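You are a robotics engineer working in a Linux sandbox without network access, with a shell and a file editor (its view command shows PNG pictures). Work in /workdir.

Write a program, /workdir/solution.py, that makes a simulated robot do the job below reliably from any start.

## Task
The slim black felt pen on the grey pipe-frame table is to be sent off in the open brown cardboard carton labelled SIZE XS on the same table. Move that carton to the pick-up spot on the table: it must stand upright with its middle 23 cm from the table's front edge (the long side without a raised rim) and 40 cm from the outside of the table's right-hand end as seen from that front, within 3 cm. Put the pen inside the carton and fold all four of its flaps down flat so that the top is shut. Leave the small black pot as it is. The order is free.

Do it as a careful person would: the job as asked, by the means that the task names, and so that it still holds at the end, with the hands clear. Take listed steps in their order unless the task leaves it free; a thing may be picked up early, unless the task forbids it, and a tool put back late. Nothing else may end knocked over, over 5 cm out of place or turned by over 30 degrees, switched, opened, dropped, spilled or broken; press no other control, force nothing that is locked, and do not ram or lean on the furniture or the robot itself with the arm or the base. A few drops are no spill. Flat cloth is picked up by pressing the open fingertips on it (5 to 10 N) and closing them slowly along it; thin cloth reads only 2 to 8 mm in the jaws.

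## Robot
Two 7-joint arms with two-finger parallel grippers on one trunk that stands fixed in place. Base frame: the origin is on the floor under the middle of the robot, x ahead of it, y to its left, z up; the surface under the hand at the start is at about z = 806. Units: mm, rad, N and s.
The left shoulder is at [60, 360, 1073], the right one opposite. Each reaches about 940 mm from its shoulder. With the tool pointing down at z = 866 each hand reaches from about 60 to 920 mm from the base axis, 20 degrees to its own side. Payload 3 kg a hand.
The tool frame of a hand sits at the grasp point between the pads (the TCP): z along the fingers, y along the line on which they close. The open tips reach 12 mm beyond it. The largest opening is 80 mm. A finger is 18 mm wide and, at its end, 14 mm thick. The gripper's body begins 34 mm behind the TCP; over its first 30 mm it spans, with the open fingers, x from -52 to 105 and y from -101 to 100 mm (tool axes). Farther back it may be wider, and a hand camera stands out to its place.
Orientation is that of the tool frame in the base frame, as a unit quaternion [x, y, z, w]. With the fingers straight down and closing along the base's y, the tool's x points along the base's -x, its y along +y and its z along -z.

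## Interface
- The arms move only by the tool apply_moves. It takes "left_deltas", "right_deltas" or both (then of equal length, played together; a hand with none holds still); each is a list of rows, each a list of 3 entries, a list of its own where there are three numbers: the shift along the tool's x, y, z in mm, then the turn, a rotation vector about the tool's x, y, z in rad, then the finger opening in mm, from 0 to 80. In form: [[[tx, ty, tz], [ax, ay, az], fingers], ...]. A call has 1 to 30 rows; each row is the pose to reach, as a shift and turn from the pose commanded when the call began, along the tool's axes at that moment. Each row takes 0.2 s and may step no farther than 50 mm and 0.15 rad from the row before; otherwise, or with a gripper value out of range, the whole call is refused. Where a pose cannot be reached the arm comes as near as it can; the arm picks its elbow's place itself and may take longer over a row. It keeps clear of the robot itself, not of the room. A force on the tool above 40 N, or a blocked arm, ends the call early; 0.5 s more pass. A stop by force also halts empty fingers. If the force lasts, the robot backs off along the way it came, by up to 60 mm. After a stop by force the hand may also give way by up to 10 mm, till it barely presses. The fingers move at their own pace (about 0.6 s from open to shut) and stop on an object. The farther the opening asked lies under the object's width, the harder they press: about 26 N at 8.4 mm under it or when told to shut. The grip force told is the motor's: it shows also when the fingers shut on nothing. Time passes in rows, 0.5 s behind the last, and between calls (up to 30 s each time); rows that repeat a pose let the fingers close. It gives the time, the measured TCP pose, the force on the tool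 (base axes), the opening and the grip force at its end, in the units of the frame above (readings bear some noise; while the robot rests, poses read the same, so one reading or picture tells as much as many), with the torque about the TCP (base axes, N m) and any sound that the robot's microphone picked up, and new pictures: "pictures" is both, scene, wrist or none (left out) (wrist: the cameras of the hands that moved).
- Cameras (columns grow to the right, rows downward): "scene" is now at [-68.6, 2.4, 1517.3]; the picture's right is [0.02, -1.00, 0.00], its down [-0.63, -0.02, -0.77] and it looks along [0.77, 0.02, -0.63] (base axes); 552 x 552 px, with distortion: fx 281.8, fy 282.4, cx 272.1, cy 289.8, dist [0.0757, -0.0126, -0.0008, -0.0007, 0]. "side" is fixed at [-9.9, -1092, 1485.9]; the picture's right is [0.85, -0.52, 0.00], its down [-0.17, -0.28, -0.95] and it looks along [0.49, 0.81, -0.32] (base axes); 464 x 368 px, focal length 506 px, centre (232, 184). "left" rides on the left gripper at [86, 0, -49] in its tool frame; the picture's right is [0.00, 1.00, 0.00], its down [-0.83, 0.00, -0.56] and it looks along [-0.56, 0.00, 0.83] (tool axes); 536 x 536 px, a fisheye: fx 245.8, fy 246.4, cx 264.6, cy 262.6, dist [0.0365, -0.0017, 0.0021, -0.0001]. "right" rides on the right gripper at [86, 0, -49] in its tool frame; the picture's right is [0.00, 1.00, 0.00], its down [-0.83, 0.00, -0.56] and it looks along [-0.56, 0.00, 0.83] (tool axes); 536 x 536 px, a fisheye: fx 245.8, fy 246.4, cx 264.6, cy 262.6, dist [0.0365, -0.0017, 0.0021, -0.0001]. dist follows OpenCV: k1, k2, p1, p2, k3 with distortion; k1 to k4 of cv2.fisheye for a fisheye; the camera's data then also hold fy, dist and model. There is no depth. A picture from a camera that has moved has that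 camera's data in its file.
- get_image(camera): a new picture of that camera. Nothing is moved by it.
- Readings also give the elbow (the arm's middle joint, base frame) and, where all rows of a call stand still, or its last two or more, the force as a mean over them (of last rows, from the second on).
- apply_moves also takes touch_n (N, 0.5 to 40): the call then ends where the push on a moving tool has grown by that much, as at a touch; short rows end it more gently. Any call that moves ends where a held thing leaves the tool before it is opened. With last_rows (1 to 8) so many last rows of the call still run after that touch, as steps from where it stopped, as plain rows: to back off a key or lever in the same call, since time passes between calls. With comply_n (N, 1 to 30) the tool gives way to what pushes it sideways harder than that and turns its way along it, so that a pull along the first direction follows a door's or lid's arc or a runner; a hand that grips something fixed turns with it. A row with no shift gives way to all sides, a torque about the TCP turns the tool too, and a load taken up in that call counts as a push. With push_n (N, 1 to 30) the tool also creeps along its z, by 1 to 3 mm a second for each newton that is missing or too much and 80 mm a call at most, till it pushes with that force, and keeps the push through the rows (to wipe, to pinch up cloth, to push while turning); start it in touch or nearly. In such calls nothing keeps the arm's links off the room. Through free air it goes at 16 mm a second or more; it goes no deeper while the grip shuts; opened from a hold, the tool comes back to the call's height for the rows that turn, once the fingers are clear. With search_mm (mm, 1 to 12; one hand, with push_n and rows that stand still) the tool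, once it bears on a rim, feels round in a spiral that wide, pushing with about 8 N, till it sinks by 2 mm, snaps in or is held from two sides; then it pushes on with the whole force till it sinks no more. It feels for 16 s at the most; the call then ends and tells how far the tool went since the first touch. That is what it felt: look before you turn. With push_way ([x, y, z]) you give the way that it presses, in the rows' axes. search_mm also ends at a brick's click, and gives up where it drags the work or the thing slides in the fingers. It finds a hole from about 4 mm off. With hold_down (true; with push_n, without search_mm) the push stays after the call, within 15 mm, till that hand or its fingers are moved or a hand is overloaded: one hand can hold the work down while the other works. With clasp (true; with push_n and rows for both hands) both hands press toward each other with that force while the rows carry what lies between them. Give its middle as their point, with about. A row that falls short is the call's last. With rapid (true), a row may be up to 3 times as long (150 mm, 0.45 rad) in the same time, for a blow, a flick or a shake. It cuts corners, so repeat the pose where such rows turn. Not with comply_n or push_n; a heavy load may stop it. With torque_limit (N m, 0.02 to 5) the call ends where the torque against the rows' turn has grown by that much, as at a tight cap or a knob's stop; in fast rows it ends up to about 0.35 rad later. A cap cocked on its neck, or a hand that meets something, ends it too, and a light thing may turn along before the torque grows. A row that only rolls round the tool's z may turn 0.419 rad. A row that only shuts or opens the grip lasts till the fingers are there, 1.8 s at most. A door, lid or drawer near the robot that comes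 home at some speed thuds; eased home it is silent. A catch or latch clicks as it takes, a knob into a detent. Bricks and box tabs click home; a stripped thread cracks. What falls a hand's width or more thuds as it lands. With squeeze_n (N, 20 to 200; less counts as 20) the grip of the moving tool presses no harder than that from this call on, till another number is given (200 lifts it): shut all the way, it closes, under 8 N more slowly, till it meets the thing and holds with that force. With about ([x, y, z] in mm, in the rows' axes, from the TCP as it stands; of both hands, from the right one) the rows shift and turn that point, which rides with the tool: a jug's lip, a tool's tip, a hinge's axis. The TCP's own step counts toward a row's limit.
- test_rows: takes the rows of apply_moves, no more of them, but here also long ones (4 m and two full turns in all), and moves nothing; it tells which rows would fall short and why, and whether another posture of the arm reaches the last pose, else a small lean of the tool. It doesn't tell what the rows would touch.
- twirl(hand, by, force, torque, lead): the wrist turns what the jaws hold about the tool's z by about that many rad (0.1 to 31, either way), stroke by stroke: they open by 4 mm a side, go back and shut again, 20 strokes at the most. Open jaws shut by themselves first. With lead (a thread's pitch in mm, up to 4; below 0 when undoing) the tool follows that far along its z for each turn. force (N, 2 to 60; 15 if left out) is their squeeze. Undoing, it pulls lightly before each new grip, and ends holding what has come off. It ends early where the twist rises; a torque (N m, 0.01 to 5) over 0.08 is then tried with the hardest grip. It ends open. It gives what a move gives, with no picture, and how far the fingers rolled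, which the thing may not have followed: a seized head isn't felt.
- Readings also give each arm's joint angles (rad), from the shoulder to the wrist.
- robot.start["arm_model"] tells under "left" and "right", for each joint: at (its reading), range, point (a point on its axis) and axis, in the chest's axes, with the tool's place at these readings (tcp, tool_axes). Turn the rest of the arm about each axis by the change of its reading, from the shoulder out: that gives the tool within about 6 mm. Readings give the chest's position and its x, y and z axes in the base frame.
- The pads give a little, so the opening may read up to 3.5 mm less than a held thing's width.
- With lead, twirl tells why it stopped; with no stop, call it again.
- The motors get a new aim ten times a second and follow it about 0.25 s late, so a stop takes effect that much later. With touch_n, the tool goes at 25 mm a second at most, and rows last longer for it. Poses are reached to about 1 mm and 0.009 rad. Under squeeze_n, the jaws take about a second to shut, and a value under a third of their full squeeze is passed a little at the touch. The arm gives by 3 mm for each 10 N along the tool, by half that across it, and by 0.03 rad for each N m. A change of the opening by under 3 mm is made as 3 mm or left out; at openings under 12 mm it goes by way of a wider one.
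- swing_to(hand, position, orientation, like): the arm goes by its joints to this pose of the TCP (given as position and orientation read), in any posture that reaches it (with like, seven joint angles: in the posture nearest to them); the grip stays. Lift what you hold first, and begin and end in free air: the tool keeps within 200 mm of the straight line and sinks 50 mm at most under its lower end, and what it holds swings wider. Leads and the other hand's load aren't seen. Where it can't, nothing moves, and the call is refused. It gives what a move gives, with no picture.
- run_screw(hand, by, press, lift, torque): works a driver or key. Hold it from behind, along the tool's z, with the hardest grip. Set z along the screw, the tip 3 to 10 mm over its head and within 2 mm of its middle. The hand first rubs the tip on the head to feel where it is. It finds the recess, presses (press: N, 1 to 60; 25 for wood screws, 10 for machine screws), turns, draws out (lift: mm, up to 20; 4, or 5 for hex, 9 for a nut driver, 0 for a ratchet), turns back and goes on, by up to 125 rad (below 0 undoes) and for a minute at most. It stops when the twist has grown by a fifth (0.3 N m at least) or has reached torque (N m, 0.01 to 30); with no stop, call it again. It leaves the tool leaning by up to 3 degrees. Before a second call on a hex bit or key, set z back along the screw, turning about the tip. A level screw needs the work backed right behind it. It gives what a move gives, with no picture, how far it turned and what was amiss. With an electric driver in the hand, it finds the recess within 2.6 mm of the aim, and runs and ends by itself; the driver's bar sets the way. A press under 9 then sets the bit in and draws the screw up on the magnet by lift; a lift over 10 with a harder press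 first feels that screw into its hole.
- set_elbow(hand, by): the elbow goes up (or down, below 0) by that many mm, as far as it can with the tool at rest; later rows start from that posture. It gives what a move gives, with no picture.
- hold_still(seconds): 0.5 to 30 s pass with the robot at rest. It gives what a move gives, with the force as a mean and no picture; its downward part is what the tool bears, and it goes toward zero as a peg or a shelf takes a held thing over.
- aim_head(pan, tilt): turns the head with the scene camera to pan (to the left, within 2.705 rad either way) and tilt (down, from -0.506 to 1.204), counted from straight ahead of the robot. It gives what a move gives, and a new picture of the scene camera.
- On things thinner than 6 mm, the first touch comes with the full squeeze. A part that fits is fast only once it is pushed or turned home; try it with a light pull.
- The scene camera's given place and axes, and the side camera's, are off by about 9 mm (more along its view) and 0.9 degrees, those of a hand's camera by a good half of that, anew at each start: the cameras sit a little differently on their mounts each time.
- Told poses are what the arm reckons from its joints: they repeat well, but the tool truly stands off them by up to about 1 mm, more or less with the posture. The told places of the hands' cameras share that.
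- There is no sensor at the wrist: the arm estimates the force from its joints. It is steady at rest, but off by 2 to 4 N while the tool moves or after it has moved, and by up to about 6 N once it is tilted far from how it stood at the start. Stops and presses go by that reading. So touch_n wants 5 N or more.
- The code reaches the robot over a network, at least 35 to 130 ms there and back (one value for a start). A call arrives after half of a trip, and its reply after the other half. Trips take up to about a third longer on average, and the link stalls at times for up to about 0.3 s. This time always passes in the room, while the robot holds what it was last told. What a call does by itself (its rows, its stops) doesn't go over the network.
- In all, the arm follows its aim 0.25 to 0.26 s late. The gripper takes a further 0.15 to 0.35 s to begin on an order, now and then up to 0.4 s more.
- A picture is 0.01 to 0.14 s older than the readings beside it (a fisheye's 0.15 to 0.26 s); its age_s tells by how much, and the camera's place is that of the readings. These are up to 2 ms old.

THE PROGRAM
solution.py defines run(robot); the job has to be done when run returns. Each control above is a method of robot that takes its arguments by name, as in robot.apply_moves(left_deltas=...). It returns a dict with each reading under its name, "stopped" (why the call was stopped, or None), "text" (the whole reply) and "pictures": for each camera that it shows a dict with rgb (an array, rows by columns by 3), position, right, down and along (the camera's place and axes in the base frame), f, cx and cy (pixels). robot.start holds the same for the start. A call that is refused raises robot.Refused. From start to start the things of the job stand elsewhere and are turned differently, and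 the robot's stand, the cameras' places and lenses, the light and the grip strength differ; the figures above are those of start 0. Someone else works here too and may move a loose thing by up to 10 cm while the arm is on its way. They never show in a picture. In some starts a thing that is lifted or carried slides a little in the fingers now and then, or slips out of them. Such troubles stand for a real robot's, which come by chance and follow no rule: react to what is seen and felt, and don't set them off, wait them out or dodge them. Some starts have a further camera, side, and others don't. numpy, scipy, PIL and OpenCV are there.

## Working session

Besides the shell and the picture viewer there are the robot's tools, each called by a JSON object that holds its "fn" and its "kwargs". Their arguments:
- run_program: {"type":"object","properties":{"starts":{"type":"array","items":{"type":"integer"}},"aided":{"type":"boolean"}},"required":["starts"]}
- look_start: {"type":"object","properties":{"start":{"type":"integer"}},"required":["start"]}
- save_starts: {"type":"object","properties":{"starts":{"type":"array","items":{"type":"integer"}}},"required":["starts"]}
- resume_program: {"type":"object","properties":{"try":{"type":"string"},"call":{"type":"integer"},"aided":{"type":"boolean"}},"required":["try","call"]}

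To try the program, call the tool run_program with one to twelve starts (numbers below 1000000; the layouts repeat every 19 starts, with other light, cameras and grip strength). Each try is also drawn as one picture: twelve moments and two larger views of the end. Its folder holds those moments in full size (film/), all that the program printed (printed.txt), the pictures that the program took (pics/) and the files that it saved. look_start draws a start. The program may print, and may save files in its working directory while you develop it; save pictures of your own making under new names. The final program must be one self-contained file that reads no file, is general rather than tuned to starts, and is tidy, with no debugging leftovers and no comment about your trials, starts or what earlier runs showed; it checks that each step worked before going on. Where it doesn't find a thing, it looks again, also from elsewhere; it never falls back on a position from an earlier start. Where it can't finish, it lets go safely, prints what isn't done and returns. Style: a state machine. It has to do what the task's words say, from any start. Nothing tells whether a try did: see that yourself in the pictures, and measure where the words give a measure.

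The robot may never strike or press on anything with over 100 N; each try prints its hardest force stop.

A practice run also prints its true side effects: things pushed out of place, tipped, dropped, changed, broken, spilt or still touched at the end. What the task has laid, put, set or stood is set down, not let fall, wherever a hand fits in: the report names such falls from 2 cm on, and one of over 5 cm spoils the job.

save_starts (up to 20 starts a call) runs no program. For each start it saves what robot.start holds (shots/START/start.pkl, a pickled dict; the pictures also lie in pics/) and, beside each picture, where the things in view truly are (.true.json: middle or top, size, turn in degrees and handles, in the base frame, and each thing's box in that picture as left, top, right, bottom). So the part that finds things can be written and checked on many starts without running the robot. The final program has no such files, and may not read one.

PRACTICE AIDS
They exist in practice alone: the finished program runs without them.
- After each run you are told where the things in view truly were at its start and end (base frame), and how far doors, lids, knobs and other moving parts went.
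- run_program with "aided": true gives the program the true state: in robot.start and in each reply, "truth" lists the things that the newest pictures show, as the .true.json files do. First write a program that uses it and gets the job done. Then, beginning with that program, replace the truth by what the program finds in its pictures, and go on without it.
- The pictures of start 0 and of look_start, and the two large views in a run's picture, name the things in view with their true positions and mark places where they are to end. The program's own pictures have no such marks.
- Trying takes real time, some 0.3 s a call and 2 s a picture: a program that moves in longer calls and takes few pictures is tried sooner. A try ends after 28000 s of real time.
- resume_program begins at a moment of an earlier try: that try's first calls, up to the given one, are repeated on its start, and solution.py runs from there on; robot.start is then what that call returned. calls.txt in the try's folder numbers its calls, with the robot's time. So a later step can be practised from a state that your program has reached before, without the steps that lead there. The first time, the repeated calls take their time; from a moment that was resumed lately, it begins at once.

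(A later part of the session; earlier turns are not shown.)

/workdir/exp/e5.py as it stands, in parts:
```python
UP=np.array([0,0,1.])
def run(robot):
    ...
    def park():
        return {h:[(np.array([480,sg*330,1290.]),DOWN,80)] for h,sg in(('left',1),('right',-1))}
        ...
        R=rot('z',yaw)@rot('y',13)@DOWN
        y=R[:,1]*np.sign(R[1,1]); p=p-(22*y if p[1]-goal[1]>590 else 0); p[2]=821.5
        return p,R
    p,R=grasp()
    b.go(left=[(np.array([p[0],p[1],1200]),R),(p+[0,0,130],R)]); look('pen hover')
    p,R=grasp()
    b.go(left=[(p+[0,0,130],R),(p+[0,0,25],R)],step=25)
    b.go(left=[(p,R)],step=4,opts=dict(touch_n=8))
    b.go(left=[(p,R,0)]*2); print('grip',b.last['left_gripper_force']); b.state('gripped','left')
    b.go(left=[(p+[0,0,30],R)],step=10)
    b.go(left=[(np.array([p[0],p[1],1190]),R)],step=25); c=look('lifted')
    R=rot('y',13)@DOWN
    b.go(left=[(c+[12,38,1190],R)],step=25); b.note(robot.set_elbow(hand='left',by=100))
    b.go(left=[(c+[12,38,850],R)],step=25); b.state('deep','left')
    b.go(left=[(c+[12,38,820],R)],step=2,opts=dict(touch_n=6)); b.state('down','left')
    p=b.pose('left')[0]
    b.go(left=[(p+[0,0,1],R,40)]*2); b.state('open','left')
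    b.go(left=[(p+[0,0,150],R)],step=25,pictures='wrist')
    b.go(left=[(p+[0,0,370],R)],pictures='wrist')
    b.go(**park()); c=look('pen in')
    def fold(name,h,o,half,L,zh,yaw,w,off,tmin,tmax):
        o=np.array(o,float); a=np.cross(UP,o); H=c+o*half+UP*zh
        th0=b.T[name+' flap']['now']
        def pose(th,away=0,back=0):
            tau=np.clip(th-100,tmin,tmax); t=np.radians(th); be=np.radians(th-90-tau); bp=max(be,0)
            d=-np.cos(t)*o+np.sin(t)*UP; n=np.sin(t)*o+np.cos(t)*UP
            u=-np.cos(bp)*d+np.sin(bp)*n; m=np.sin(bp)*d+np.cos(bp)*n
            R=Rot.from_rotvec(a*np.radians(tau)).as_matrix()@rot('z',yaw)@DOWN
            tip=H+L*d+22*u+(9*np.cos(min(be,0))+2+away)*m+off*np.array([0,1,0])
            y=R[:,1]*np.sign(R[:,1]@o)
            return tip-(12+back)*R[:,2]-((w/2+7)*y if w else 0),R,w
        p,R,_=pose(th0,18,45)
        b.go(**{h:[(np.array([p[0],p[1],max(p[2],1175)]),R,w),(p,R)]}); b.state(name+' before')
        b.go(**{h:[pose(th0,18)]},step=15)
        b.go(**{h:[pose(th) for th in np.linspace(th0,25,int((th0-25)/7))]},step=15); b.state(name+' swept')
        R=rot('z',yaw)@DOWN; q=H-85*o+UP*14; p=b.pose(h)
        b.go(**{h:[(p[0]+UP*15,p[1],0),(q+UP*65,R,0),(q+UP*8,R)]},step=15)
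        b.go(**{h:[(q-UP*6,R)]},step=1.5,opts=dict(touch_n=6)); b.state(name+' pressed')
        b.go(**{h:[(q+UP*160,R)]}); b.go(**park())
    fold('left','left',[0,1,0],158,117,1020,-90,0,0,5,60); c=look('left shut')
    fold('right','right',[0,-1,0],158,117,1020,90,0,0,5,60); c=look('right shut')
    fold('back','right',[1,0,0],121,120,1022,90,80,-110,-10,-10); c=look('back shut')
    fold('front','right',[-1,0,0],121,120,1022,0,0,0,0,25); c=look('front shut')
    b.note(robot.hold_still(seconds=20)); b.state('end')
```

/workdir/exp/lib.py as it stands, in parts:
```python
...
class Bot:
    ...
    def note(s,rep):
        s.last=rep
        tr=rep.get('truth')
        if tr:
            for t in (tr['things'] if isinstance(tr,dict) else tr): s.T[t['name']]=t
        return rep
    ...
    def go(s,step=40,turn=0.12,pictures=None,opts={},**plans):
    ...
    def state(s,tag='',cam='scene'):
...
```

```bash
cd /workdir; ls runs/009_start0; grep -vE "^STOP" runs/009_start0/printed.txt | sed -e "s/'//g" -e 's/err \[[^]]*\]//' | cut -c1-175 | head -92
```

```text
calls.txt
film
film.png
looks.pkl
pics
printed.txt
solution.py
## start [632.0, -164.0, 913.0] -90.0 0 {left: 198.1, right: 198.1, front: 114.0, back: 114.0} [593.0, 532.0, 813.0]
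  t=2.0 left [ 479.2  330.7 1289.7]  0.005 F [-0.3, 0.0, 2.4] w 80.0 q [0.351, -0.412, -0.213, 1.923, -0.082, 1.623, 0.148]
  t=2.0 right [ 480.6 -330.3 1289.7]  0.006 F [0.3, 1.1, 1.0] w 80.0 q [0.04, -0.394, 0.023, 1.918, 0.012, 1.621, 0.061]
get_image keys [stopped, text, taken, truth, pictures]
## park [632.0, -164.0, 913.0] -90.0 0 {left: 198.1, right: 198.1, front: 114.0, back: 114.0} [593.0, 532.0, 813.0]
  t=5.8 left [ 633.8  -23.8 1189.2]  0.005 F [-1.3, 0.2, 1.9] w 80.0 q [0.621, 0.38, -0.094, 1.274, 0.185, 1.4, -1.056]
  t=5.8 right [ 631.8 -303.7 1190.9]  0.005 F [0.3, 0.0, 1.1] w 80.0 q [0.178, 0.026, -0.138, 1.737, 0.178, 1.37, -1.564]
## hover [632.0, -164.0, 913.0] -90.0 0 {left: 198.1, right: 198.1, front: 114.0, back: 114.0} [593.0, 532.0, 813.0]
  t=7.4 left [ 632.4  -44.5 1079.8]  0.006 F [-0.6, 0.0, 1.1] w 80.0 q [0.635, 0.421, -0.066, 1.492, 0.187, 1.141, -1.061]
  t=7.4 right [ 632.7 -284.4 1079.4]  0.005 F [-2.4, 1.6, 0.0] w 80.0 q [0.194, 0.075, -0.112, 1.96, 0.201, 1.101, -1.581]
  t=9.6 left [ 631.7  -44.2 1002.6]  0.008 F [-0.8, 0.5, 0.2] w 80.0 q [0.621, 0.475, -0.044, 1.611, 0.206, 0.967, -1.103]
  t=9.6 right [ 630.9 -284.1 1002.4]  0.006 F [-0.7, 1.1, 1.5] w 80.0 q [0.187, 0.152, -0.101, 2.066, 0.244, 0.923, -1.63]
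## in [632.0, -164.0, 913.0] -90.0 0 {left: 198.1, right: 198.1, front: 114.0, back: 114.0} [593.0, 532.0, 813.0]
  t=11.7 left [ 631.7  -21.2 1002.1]  0.006 F [-1.4, -3.4, 0.4] w 80.0 q [0.602, 0.436, -0.051, 1.669, 0.202, 0.953, -1.122]
  t=11.7 right [ 632.1 -306.4 1002.2]  0.005 F [0.3, 4.7, 3.9] w 79.9 q [0.166, 0.152, -0.117, 2.065, 0.234, 0.93, -1.66]
  t=15.7 left [ 629.8  142.1 1002.5]  0.006 F [-1.3, -6.0, 4.1] w 79.8 q [0.422, 0.227, -0.098, 1.974, 0.241, 0.894, -1.391]
  t=15.7 right [ 630.3 -142.9 1002.7]  0.005 F [0.2, 4.0, 1.0] w 79.9 q [0.319, 0.229, 0.009, 1.97, 0.208, 0.897, -1.367]
  t=17.1 left [ 631.1  127.7 1000.6]  0.006 F [-1.3, -0.2, 1.9] w 80.0 q [0.431, 0.25, -0.087, 1.944, 0.243, 0.906, -1.368]
  t=17.1 right [ 630.1 -125.7 1002. ]  0.003 F [-0.2, 0.8, 1.7] w 80.0 q [0.333, 0.244, 0.021, 1.95, 0.204, 0.897, -1.346]
  t=18.8 left [ 629.4  140.  1190.2]  0.009 F [-1.1, -0.2, 1.1] w 80.0 q [0.4, 0.117, -0.087, 1.635, 0.185, 1.342, -1.302]
  t=18.8 right [ 628.6 -142.1 1189.9]  0.005 F [-1.2, 2.4, 0.9] w 80.0 q [0.3, 0.108, 0.016, 1.646, 0.171, 1.333, -1.295]
  t=22.5 left [ 480.2  329.  1289.2]  0.007 F [1.1, -0.8, 1.4] w 80.0 q [0.255, -0.405, -0.136, 1.923, -0.058, 1.618, 0.133]
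  t=22.5 right [ 480.9 -329.7 1288.6]  0.003 F [-1.1, 0.7, 1.3] w 80.0 q [0.129, -0.4, -0.044, 1.925, -0.016, 1.614, 0.089]
## moved [629.0, 0.0, 913.0] -90.0 0 {left: 198.2, right: 198.2, front: 114.1, back: 114.1} [593.0, 532.0, 813.0]
  t=26.2 left [592.6 531.7 952.9]  0.007 F [0.3, 0.9, 1.7] w 80.0 q [0.042, 0.307, -0.361, 1.965, 0.056, 1.107, -0.311]
## pen hover [629.0, 0.0, 913.0] -90.0 0 {left: 198.2, right: 198.2, front: 114.1, back: 114.1} [593.0, 532.0, 813.0]
  t=28.2 left [593.5 532.4 846. ]  0.004 F [0.1, -2.2, 0.6] w 80.0 q [0.045, 0.501, -0.356, 1.998, 0.138, 0.897, -0.353]
  t=30.2 left [592.8 531.8 821.6]  0.004 F [0.0, -0.9, 1.1] w 80.0 q [0.033, 0.548, -0.34, 1.998, 0.155, 0.85, -0.361]
  t=31.7 left [592.9 532.1 821.5]  0.004 F [-0.3, -0.9, 1.6] w 12.5 q [0.028, 0.548, -0.337, 1.995, 0.162, 0.855, -0.37]
grip 26.7
## gripped [629.0, 0.0, 913.0] -90.0 0 {left: 198.2, right: 198.2, front: 114.1, back: 114.1} [593.0, 533.0, 813.0]
  t=33.2 left [592.8 531.9 851. ]  0.004 F [0.1, -0.5, 0.1] w 12.5 q [0.044, 0.487, -0.354, 2.004, 0.131, 0.902, -0.349]
  t=36.6 left [ 591.8  532.6 1190. ]  0.008 F [-0.1, 1.0, 0.6] w 12.5 q [0.059, 0.154, -0.387, 1.546, -0.003, 1.669, -0.298]
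## lifted [629.0, 0.0, 913.0] -90.0 0 {left: 198.2, right: 198.2, front: 114.1, back: 114.1} [592.0, 533.0, 1181.0]
  t=41.8 left [ 640.9   38.1 1188.6]  0.004 F [-0.3, 0.8, 0.1] w 12.5 q [0.513, 0.595, -0.079, 0.881, 0.148, 1.873, 0.471]
  t=46.1 left [641.6  39.1 850.7]  0.003 F [-0.7, 0.9, 0.6] w 12.5 q [0.543, 0.733, -0.079, 1.536, 0.175, 1.087, 0.38]
## deep [629.0, 0.0, 913.0] -90.0 0 {left: 198.2, right: 198.2, front: 114.1, back: 114.1} [642.0, 40.0, 841.0]
  t=49.7 left [641.6  38.  827.6]  0.005 F [-0.3, 1.2, 1.3] w 12.5 q [0.541, 0.771, -0.073, 1.529, 0.176, 1.054, 0.377]
## down [629.0, 0.0, 913.0] -90.0 0 {left: 198.2, right: 198.2, front: 116.0, back: 114.1} [642.0, 38.0, 819.0]
  t=51.4 left [641.4  38.3 828.7]  0.007 F [0.0, 1.6, 1.0] w 40.6 q [0.541, 0.77, -0.073, 1.532, 0.18, 1.054, 0.384]
## open [629.0, 0.0, 913.0] -90.0 0 {left: 198.3, right: 198.3, front: 116.0, back: 114.1} [642.0, 39.0, 819.0]
  t=53.2 left [640.9  38.8 977.5]  0.012 F [-1.0, 0.5, 0.4] w 40.6 q [0.536, 0.557, -0.075, 1.487, 0.148, 1.293, 0.412]
  t=55.0 left [ 643.2   37.8 1198.1]  0.002 F [-0.9, -1.0, -0.7] w 40.6 q [0.497, 0.63, -0.058, 0.796, 0.14, 1.918, 0.482]
  t=57.4 left [ 479.9  330.6 1290.5]  0.008 F [-0.9, -0.5, 0.9] w 80.0 q [0.387, -0.408, -0.241, 1.913, -0.094, 1.635, 0.159]
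  t=57.4 right [ 480.  -330.6 1289.8]  0.002 F [-0.5, -1.7, 1.0] w 80.0 q [0.127, -0.4, -0.044, 1.923, -0.016, 1.618, 0.087]
## pen in [629.0, 0.0, 913.0] -90.0 0 {left: 198.3, right: 198.3, front: 116.0, back: 114.1} [642.0, 39.0, 819.0]
  t=62.6 left [629.3 313.9 975.9]  0.002 F [-1.2, -1.6, -0.8] w 0.0 q [0.66, 0.569, -0.995, 1.977, 1.372, 1.684, -2.443]
## left before [629.0, 0.0, 913.0] -90.0 0 {left: 198.3, right: 198.3, front: 116.0, back: 114.1} [642.0, 39.0, 819.0]
  t=64.1 left [629.3 274.1 954.3]  0.005 F [-2.3, -1.5, -1.8] w 0.0 q [0.703, 0.574, -0.946, 2.009, 1.422, 1.609, -2.445]
  t=72.7 left [ 628.7   75.2 1076.1]  0.006 F [-0.6, -0.7, 0.7] w 0.0 q [1.447, 0.543, -1.216, 1.714, 0.618, 1.257, -1.489]
## left swept [629.0, -5.0, 913.0] -90.0 0 {left: 26.4, right: 198.4, front: 116.1, back: 114.2} [642.0, 34.0, 819.0]
  t=74.6 left [ 628.7   73.6 1042.2]  0.004 F [-0.1, -0.6, 1.7] w 0.0 q [1.44, 0.611, -1.19, 1.728, 0.607, 1.225, -1.478]
  t=77.1 left [ 629.    72.3 1033. ]  0.003 F [0.0, -1.5, 2.3] w 0.0 q [1.433, 0.62, -1.176, 1.733, 0.607, 1.211, -1.477]
## left pressed [629.0, -5.0, 913.0] -90.0 0 {left: -0.0, right: 198.4, front: 116.1, back: 114.2} [642.0, 34.0, 819.0]
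  t=78.8 left [ 629.7   73.  1194.1]  0.002 F [-2.6, -1.1, 1.7] w 0.0 q [1.377, 0.531, -1.243, 1.393, 0.499, 1.566, -1.393]
  t=82.2 left [ 481.   330.5 1288.9]  0.004 F [-0.5, -0.8, 0.6] w 80.0 q [1.92, 0.74, -2.33, 1.887, 0.529, 1.785, -0.436]
  t=82.2 right [ 480.  -329.9 1290.1]  0.002 F [0.5, 0.1, 2.3] w 80.0 q [0.127, -0.4, -0.044, 1.922, -0.016, 1.618, 0.087]
## left shut [629.0, -5.0, 913.0] -90.0 0 {left: -0.0, right: 198.4, front: 116.1, back: 114.2} [642.0, 34.0, 819.0]
  t=87.4 right [ 628.9 -319.8  974.8]  0.003 F [1.5, 1.8, 0.5] w 0.0 q [0.346, 0.421, -0.623, 1.983, 1.22, 1.522, -2.414]
## right before [629.0, -5.0, 913.0] -90.0 0 {left: -0.0, right: 198.4, front: 116.1, back: 114.2} [642.0, 34.0, 819.0]
  t=88.9 right [ 629.2 -279.6  953.7]  0.003 F [3.0, 1.4, 2.2] w 0.0 q [0.384, 0.433, -0.574, 2.014, 1.274, 1.445, -2.423]
  t=97.2 right [ 628.8  -80.3 1076.1]  0.007 F [0.1, 0.2, 1.4] w 0.0 q [0.857, 0.264, -0.466, 1.747, 0.216, 1.134, -1.257]
## right swept [629.0, -4.0, 913.0] -90.0 0 {left: -0.0, right: 25.6, front: 116.2, back: 114.3} [642.0, 35.0, 819.0]
  t=99.1 right [ 629.6  -78.2 1041.6]  0.009 F [-0.6, 0.3, 1.0] w 0.0 q [0.862, 0.311, -0.449, 1.768, 0.155, 1.089, -1.206]
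  t=101.8 right [ 629.4  -77.5 1032.4]  0.007 F [0.5, 2.2, 1.7] w 0.0 q [0.86, 0.321, -0.445, 1.777, 0.15, 1.073, -1.203]
## right pressed [629.0, -4.0, 913.0] -90.0 0 {left: -0.0, right: -0.0, front: 116.3, back: 114.3} [642.0, 35.0, 819.0]
  t=103.7 right [ 628.5  -77.5 1194.1]  0.007 F [0.3, 0.4, 0.7] w 0.0 q [0.817, 0.265, -0.422, 1.428, 0.108, 1.473, -1.18]
  t=107.0 left [ 480.   329.9 1290. ]  0.002 F [-1.1, -1.0, -0.5] w 80.0 q [1.922, 0.745, -2.332, 1.885, 0.527, 1.789, -0.438]
  t=107.0 right [ 480.8 -330.2 1290.1]  0.007 F [-0.2, 0.1, 3.9] w 79.6 q [0.646, -0.45, -0.426, 1.918, -0.182, 1.632, 0.248]
## right shut [629.0, -4.0, 913.0] -90.0 0 {left: -0.0, right: -0.0, front: 116.3, back: 114.3} [642.0, 35.0, 819.0]
  t=111.0 right [ 774.3 -112.7 1159.5]  0.008 F [0.1, 1.3, 4.7] w 79.6 q [0.572, 0.641, -0.38, 0.997, 0.18, 1.381, -1.316]
## back before [629.0, -4.0, 913.0] -90.0 0 {left: -0.0, right: -0.0, front: 116.3, back: 114.3} [642.0, 35.0, 819.0]
  t=112.3 right [ 783.1 -114.8 1119.3]  0.004 F [-0.1, -0.3, 0.5] w 79.6 q [0.606, 0.658, -0.424, 1.087, 0.213, 1.276, -1.326]
  t=116.3 right [ 615.8 -113.7 1073.7]  0.002 F [-0.3, 1.9, 1.7] w 79.6 q [0.833, 0.106, -0.41, 1.983, -0.04, 0.902, -1.122]
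## back swept [629.0, -4.0, 913.0] -90.0 0 {left: -0.0, right: -0.0, front: 116.3, back: 24.9} [642.0, 35.0, 819.0]
  t=119.8 right [ 665.    -4.  1043.9]  0.005 F [-1.2, 0.6, 1.8] w 0.0 q [0.799, 0.529, -0.346, 1.426, 0.18, 1.215, -1.138]
  t=122.2 right [ 665.    -4.2 1036.5]  0.005 F [-0.3, 1.0, 2.4] w 0.0 q [0.792, 0.538, -0.34, 1.429, 0.183, 1.21, -1.141]
## back pressed [629.0, -4.0, 913.0] -90.0 0 {left: -0.0, right: -0.0, front: 116.3, back: -0.0} [642.0, 35.0, 819.0]
  t=123.7 right [ 664.5   -4.4 1196.2]  0.008 F [-0.7, 0.4, 1.8] w 0.0 q [0.724, 0.553, -0.316, 0.986, 0.164, 1.618, -1.105]
  t=127.1 left [ 480.1  330.2 1289.9]  0.002 F [-1.4, -0.2, 1.6] w 80.0 q [1.92, 0.745, -2.332, 1.885, 0.529, 1.789, -0.44]
  t=127.1 right [ 482.1 -331.2 1289.8]  0.003 F [1.1, -0.5, 2.7] w 79.9 q [0.637, -0.442, -0.424, 1.911, -0.176, 1.637, 0.239]
## back shut [629.0, -4.0, 913.0] -90.0 0 {left: -0.0, right: -0.0, front: 116.3, back: -0.0} [642.0, 35.0, 819.0]
  t=130.2 right [ 415.3   -4.  1155.2]  0.006 F [0.5, -0.3, 3.3] w 0.0 q [0.791, -0.288, 0.054, 2.222, -0.229, 1.03, 0.939]
## front before [629.0, -4.0, 913.0] -90.0 0 {left: -0.0, right: -0.0, front: 116.3, back: -0.0} [642.0, 35.0, 819.0]
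  t=131.7 right [ 430.    -3.9 1112. ]  0.007 F [0.6, -0.4, 2.5] w 0.0 q [0.77, -0.23, 0.047, 2.278, -0.243, 0.909, 0.953]
  t=135.7 right [ 594.    -3.7 1081.6]  0.009 F [-0.9, 0.7, 1.5] w 0.0 q [0.654, 0.279, -0.073, 1.672, 0.017, 1.189, 0.572]
## front swept [629.0, -4.0, 913.0] -90.0 0 {left: -0.0, right: -0.0, front: 24.8, back: -0.0} [642.0, 35.0, 819.0]
  t=137.6 right [ 593.3   -4.3 1044. ]  0.007 F [-1.0, 1.4, 1.7] w 0.0 q [0.702, 0.309, -0.126, 1.73, 0.042, 1.112, 0.565]
  t=139.8 right [ 593.1   -4.  1036.1]  0.005 F [0.4, 0.4, 0.2] w 0.0 q [0.7, 0.312, -0.124, 1.742, 0.042, 1.091, 0.565]
## front pressed [629.0, -4.0, 913.0] -90.0 0 {left: -0.0, right: -0.0, front: -0.0, back: -0.0} [642.0, 35.0, 819.0]
  t=141.3 right [ 592.7   -4.7 1196. ]  0.007 F [-0.3, 0.5, 1.7] w 0.0 q [0.682, 0.264, -0.112, 1.403, 0.028, 1.473, 0.565]
  t=143.7 left [ 480.4  330.4 1289.8]  0.002 F [-1.9, -1.2, 2.3] w 80.0 q [1.918, 0.745, -2.332, 1.885, 0.529, 1.789, -0.44]
```

View /workdir/runs/009_start0/film.png

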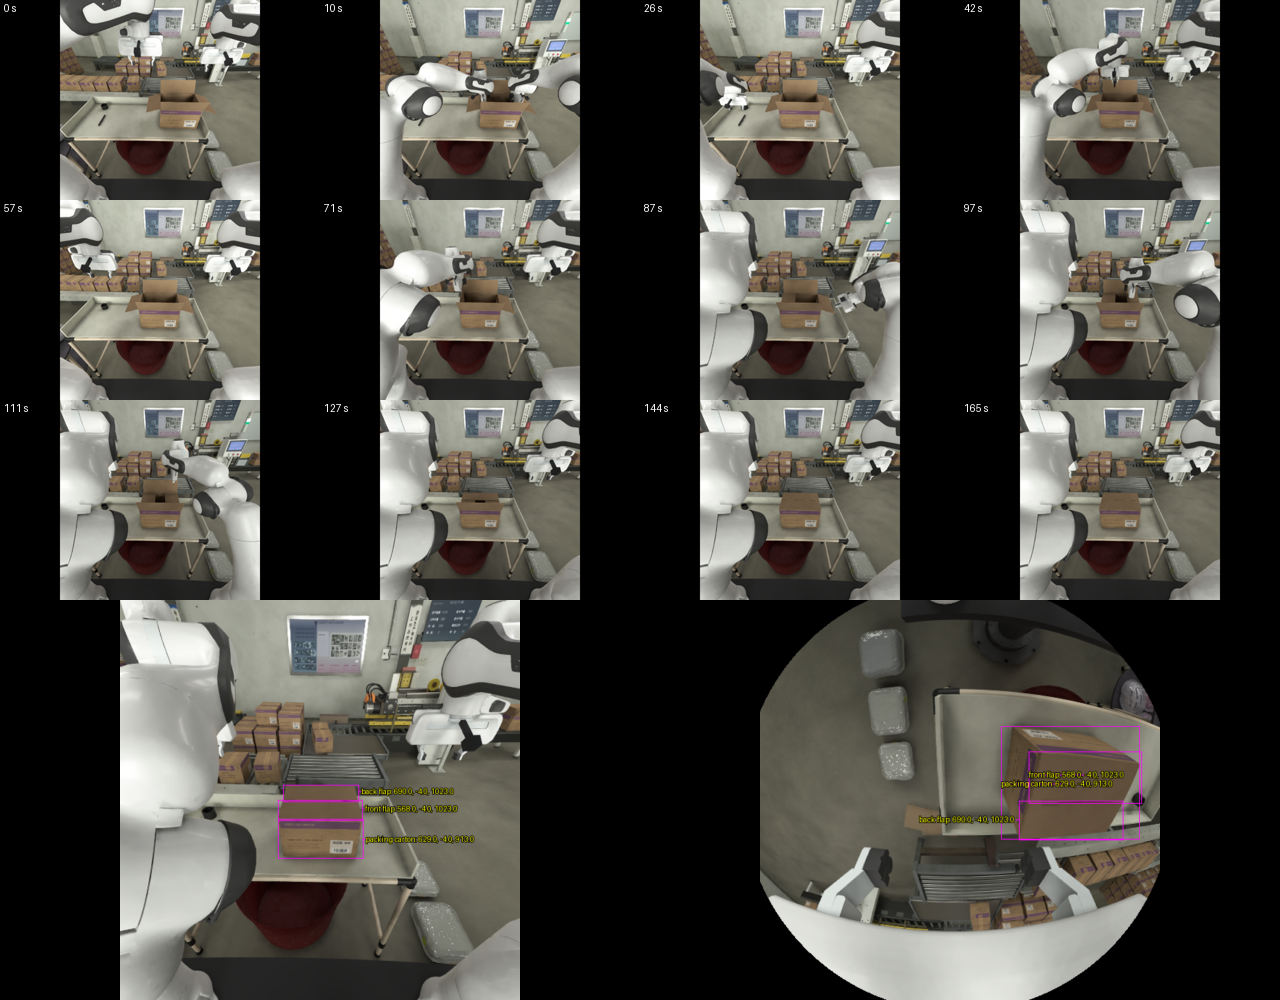

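```bash
cd /workdir; python3 - <<'E'
s=open('exp/e5.py').read()
s=s.replace("""        b.go(**{h:[(q+UP*160,R)]}); b.go(**park())
""","""        b.go(**{h:[(q+UP*210,R)]})
        r=b.note(robot.swing_to(hand=h,position=park()[h][0][0].tolist(),orientation=[0,1,0,0],like=[0.07,-0.39,0,1.92,0,1.62,0.07])); print('swing',r['clock'],r[h+'_position'],r[h+'_joint angles'])
        b.go(**park())
""")
s=s.replace("b.state(name+' before')","None").replace("; b.state('deep','left')","").replace("; b.state('gripped','left')","").replace("; b.state('open','left')","")
s=s.replace("b.note(robot.hold_still(seconds=20)); b.state('end')","print('goal',goal,'\\n'*1)")
open('exp/e5.py','w').write(s)
E
cat exp/lib.py exp/e5.py > solution.py
```

```text
(no output)
```

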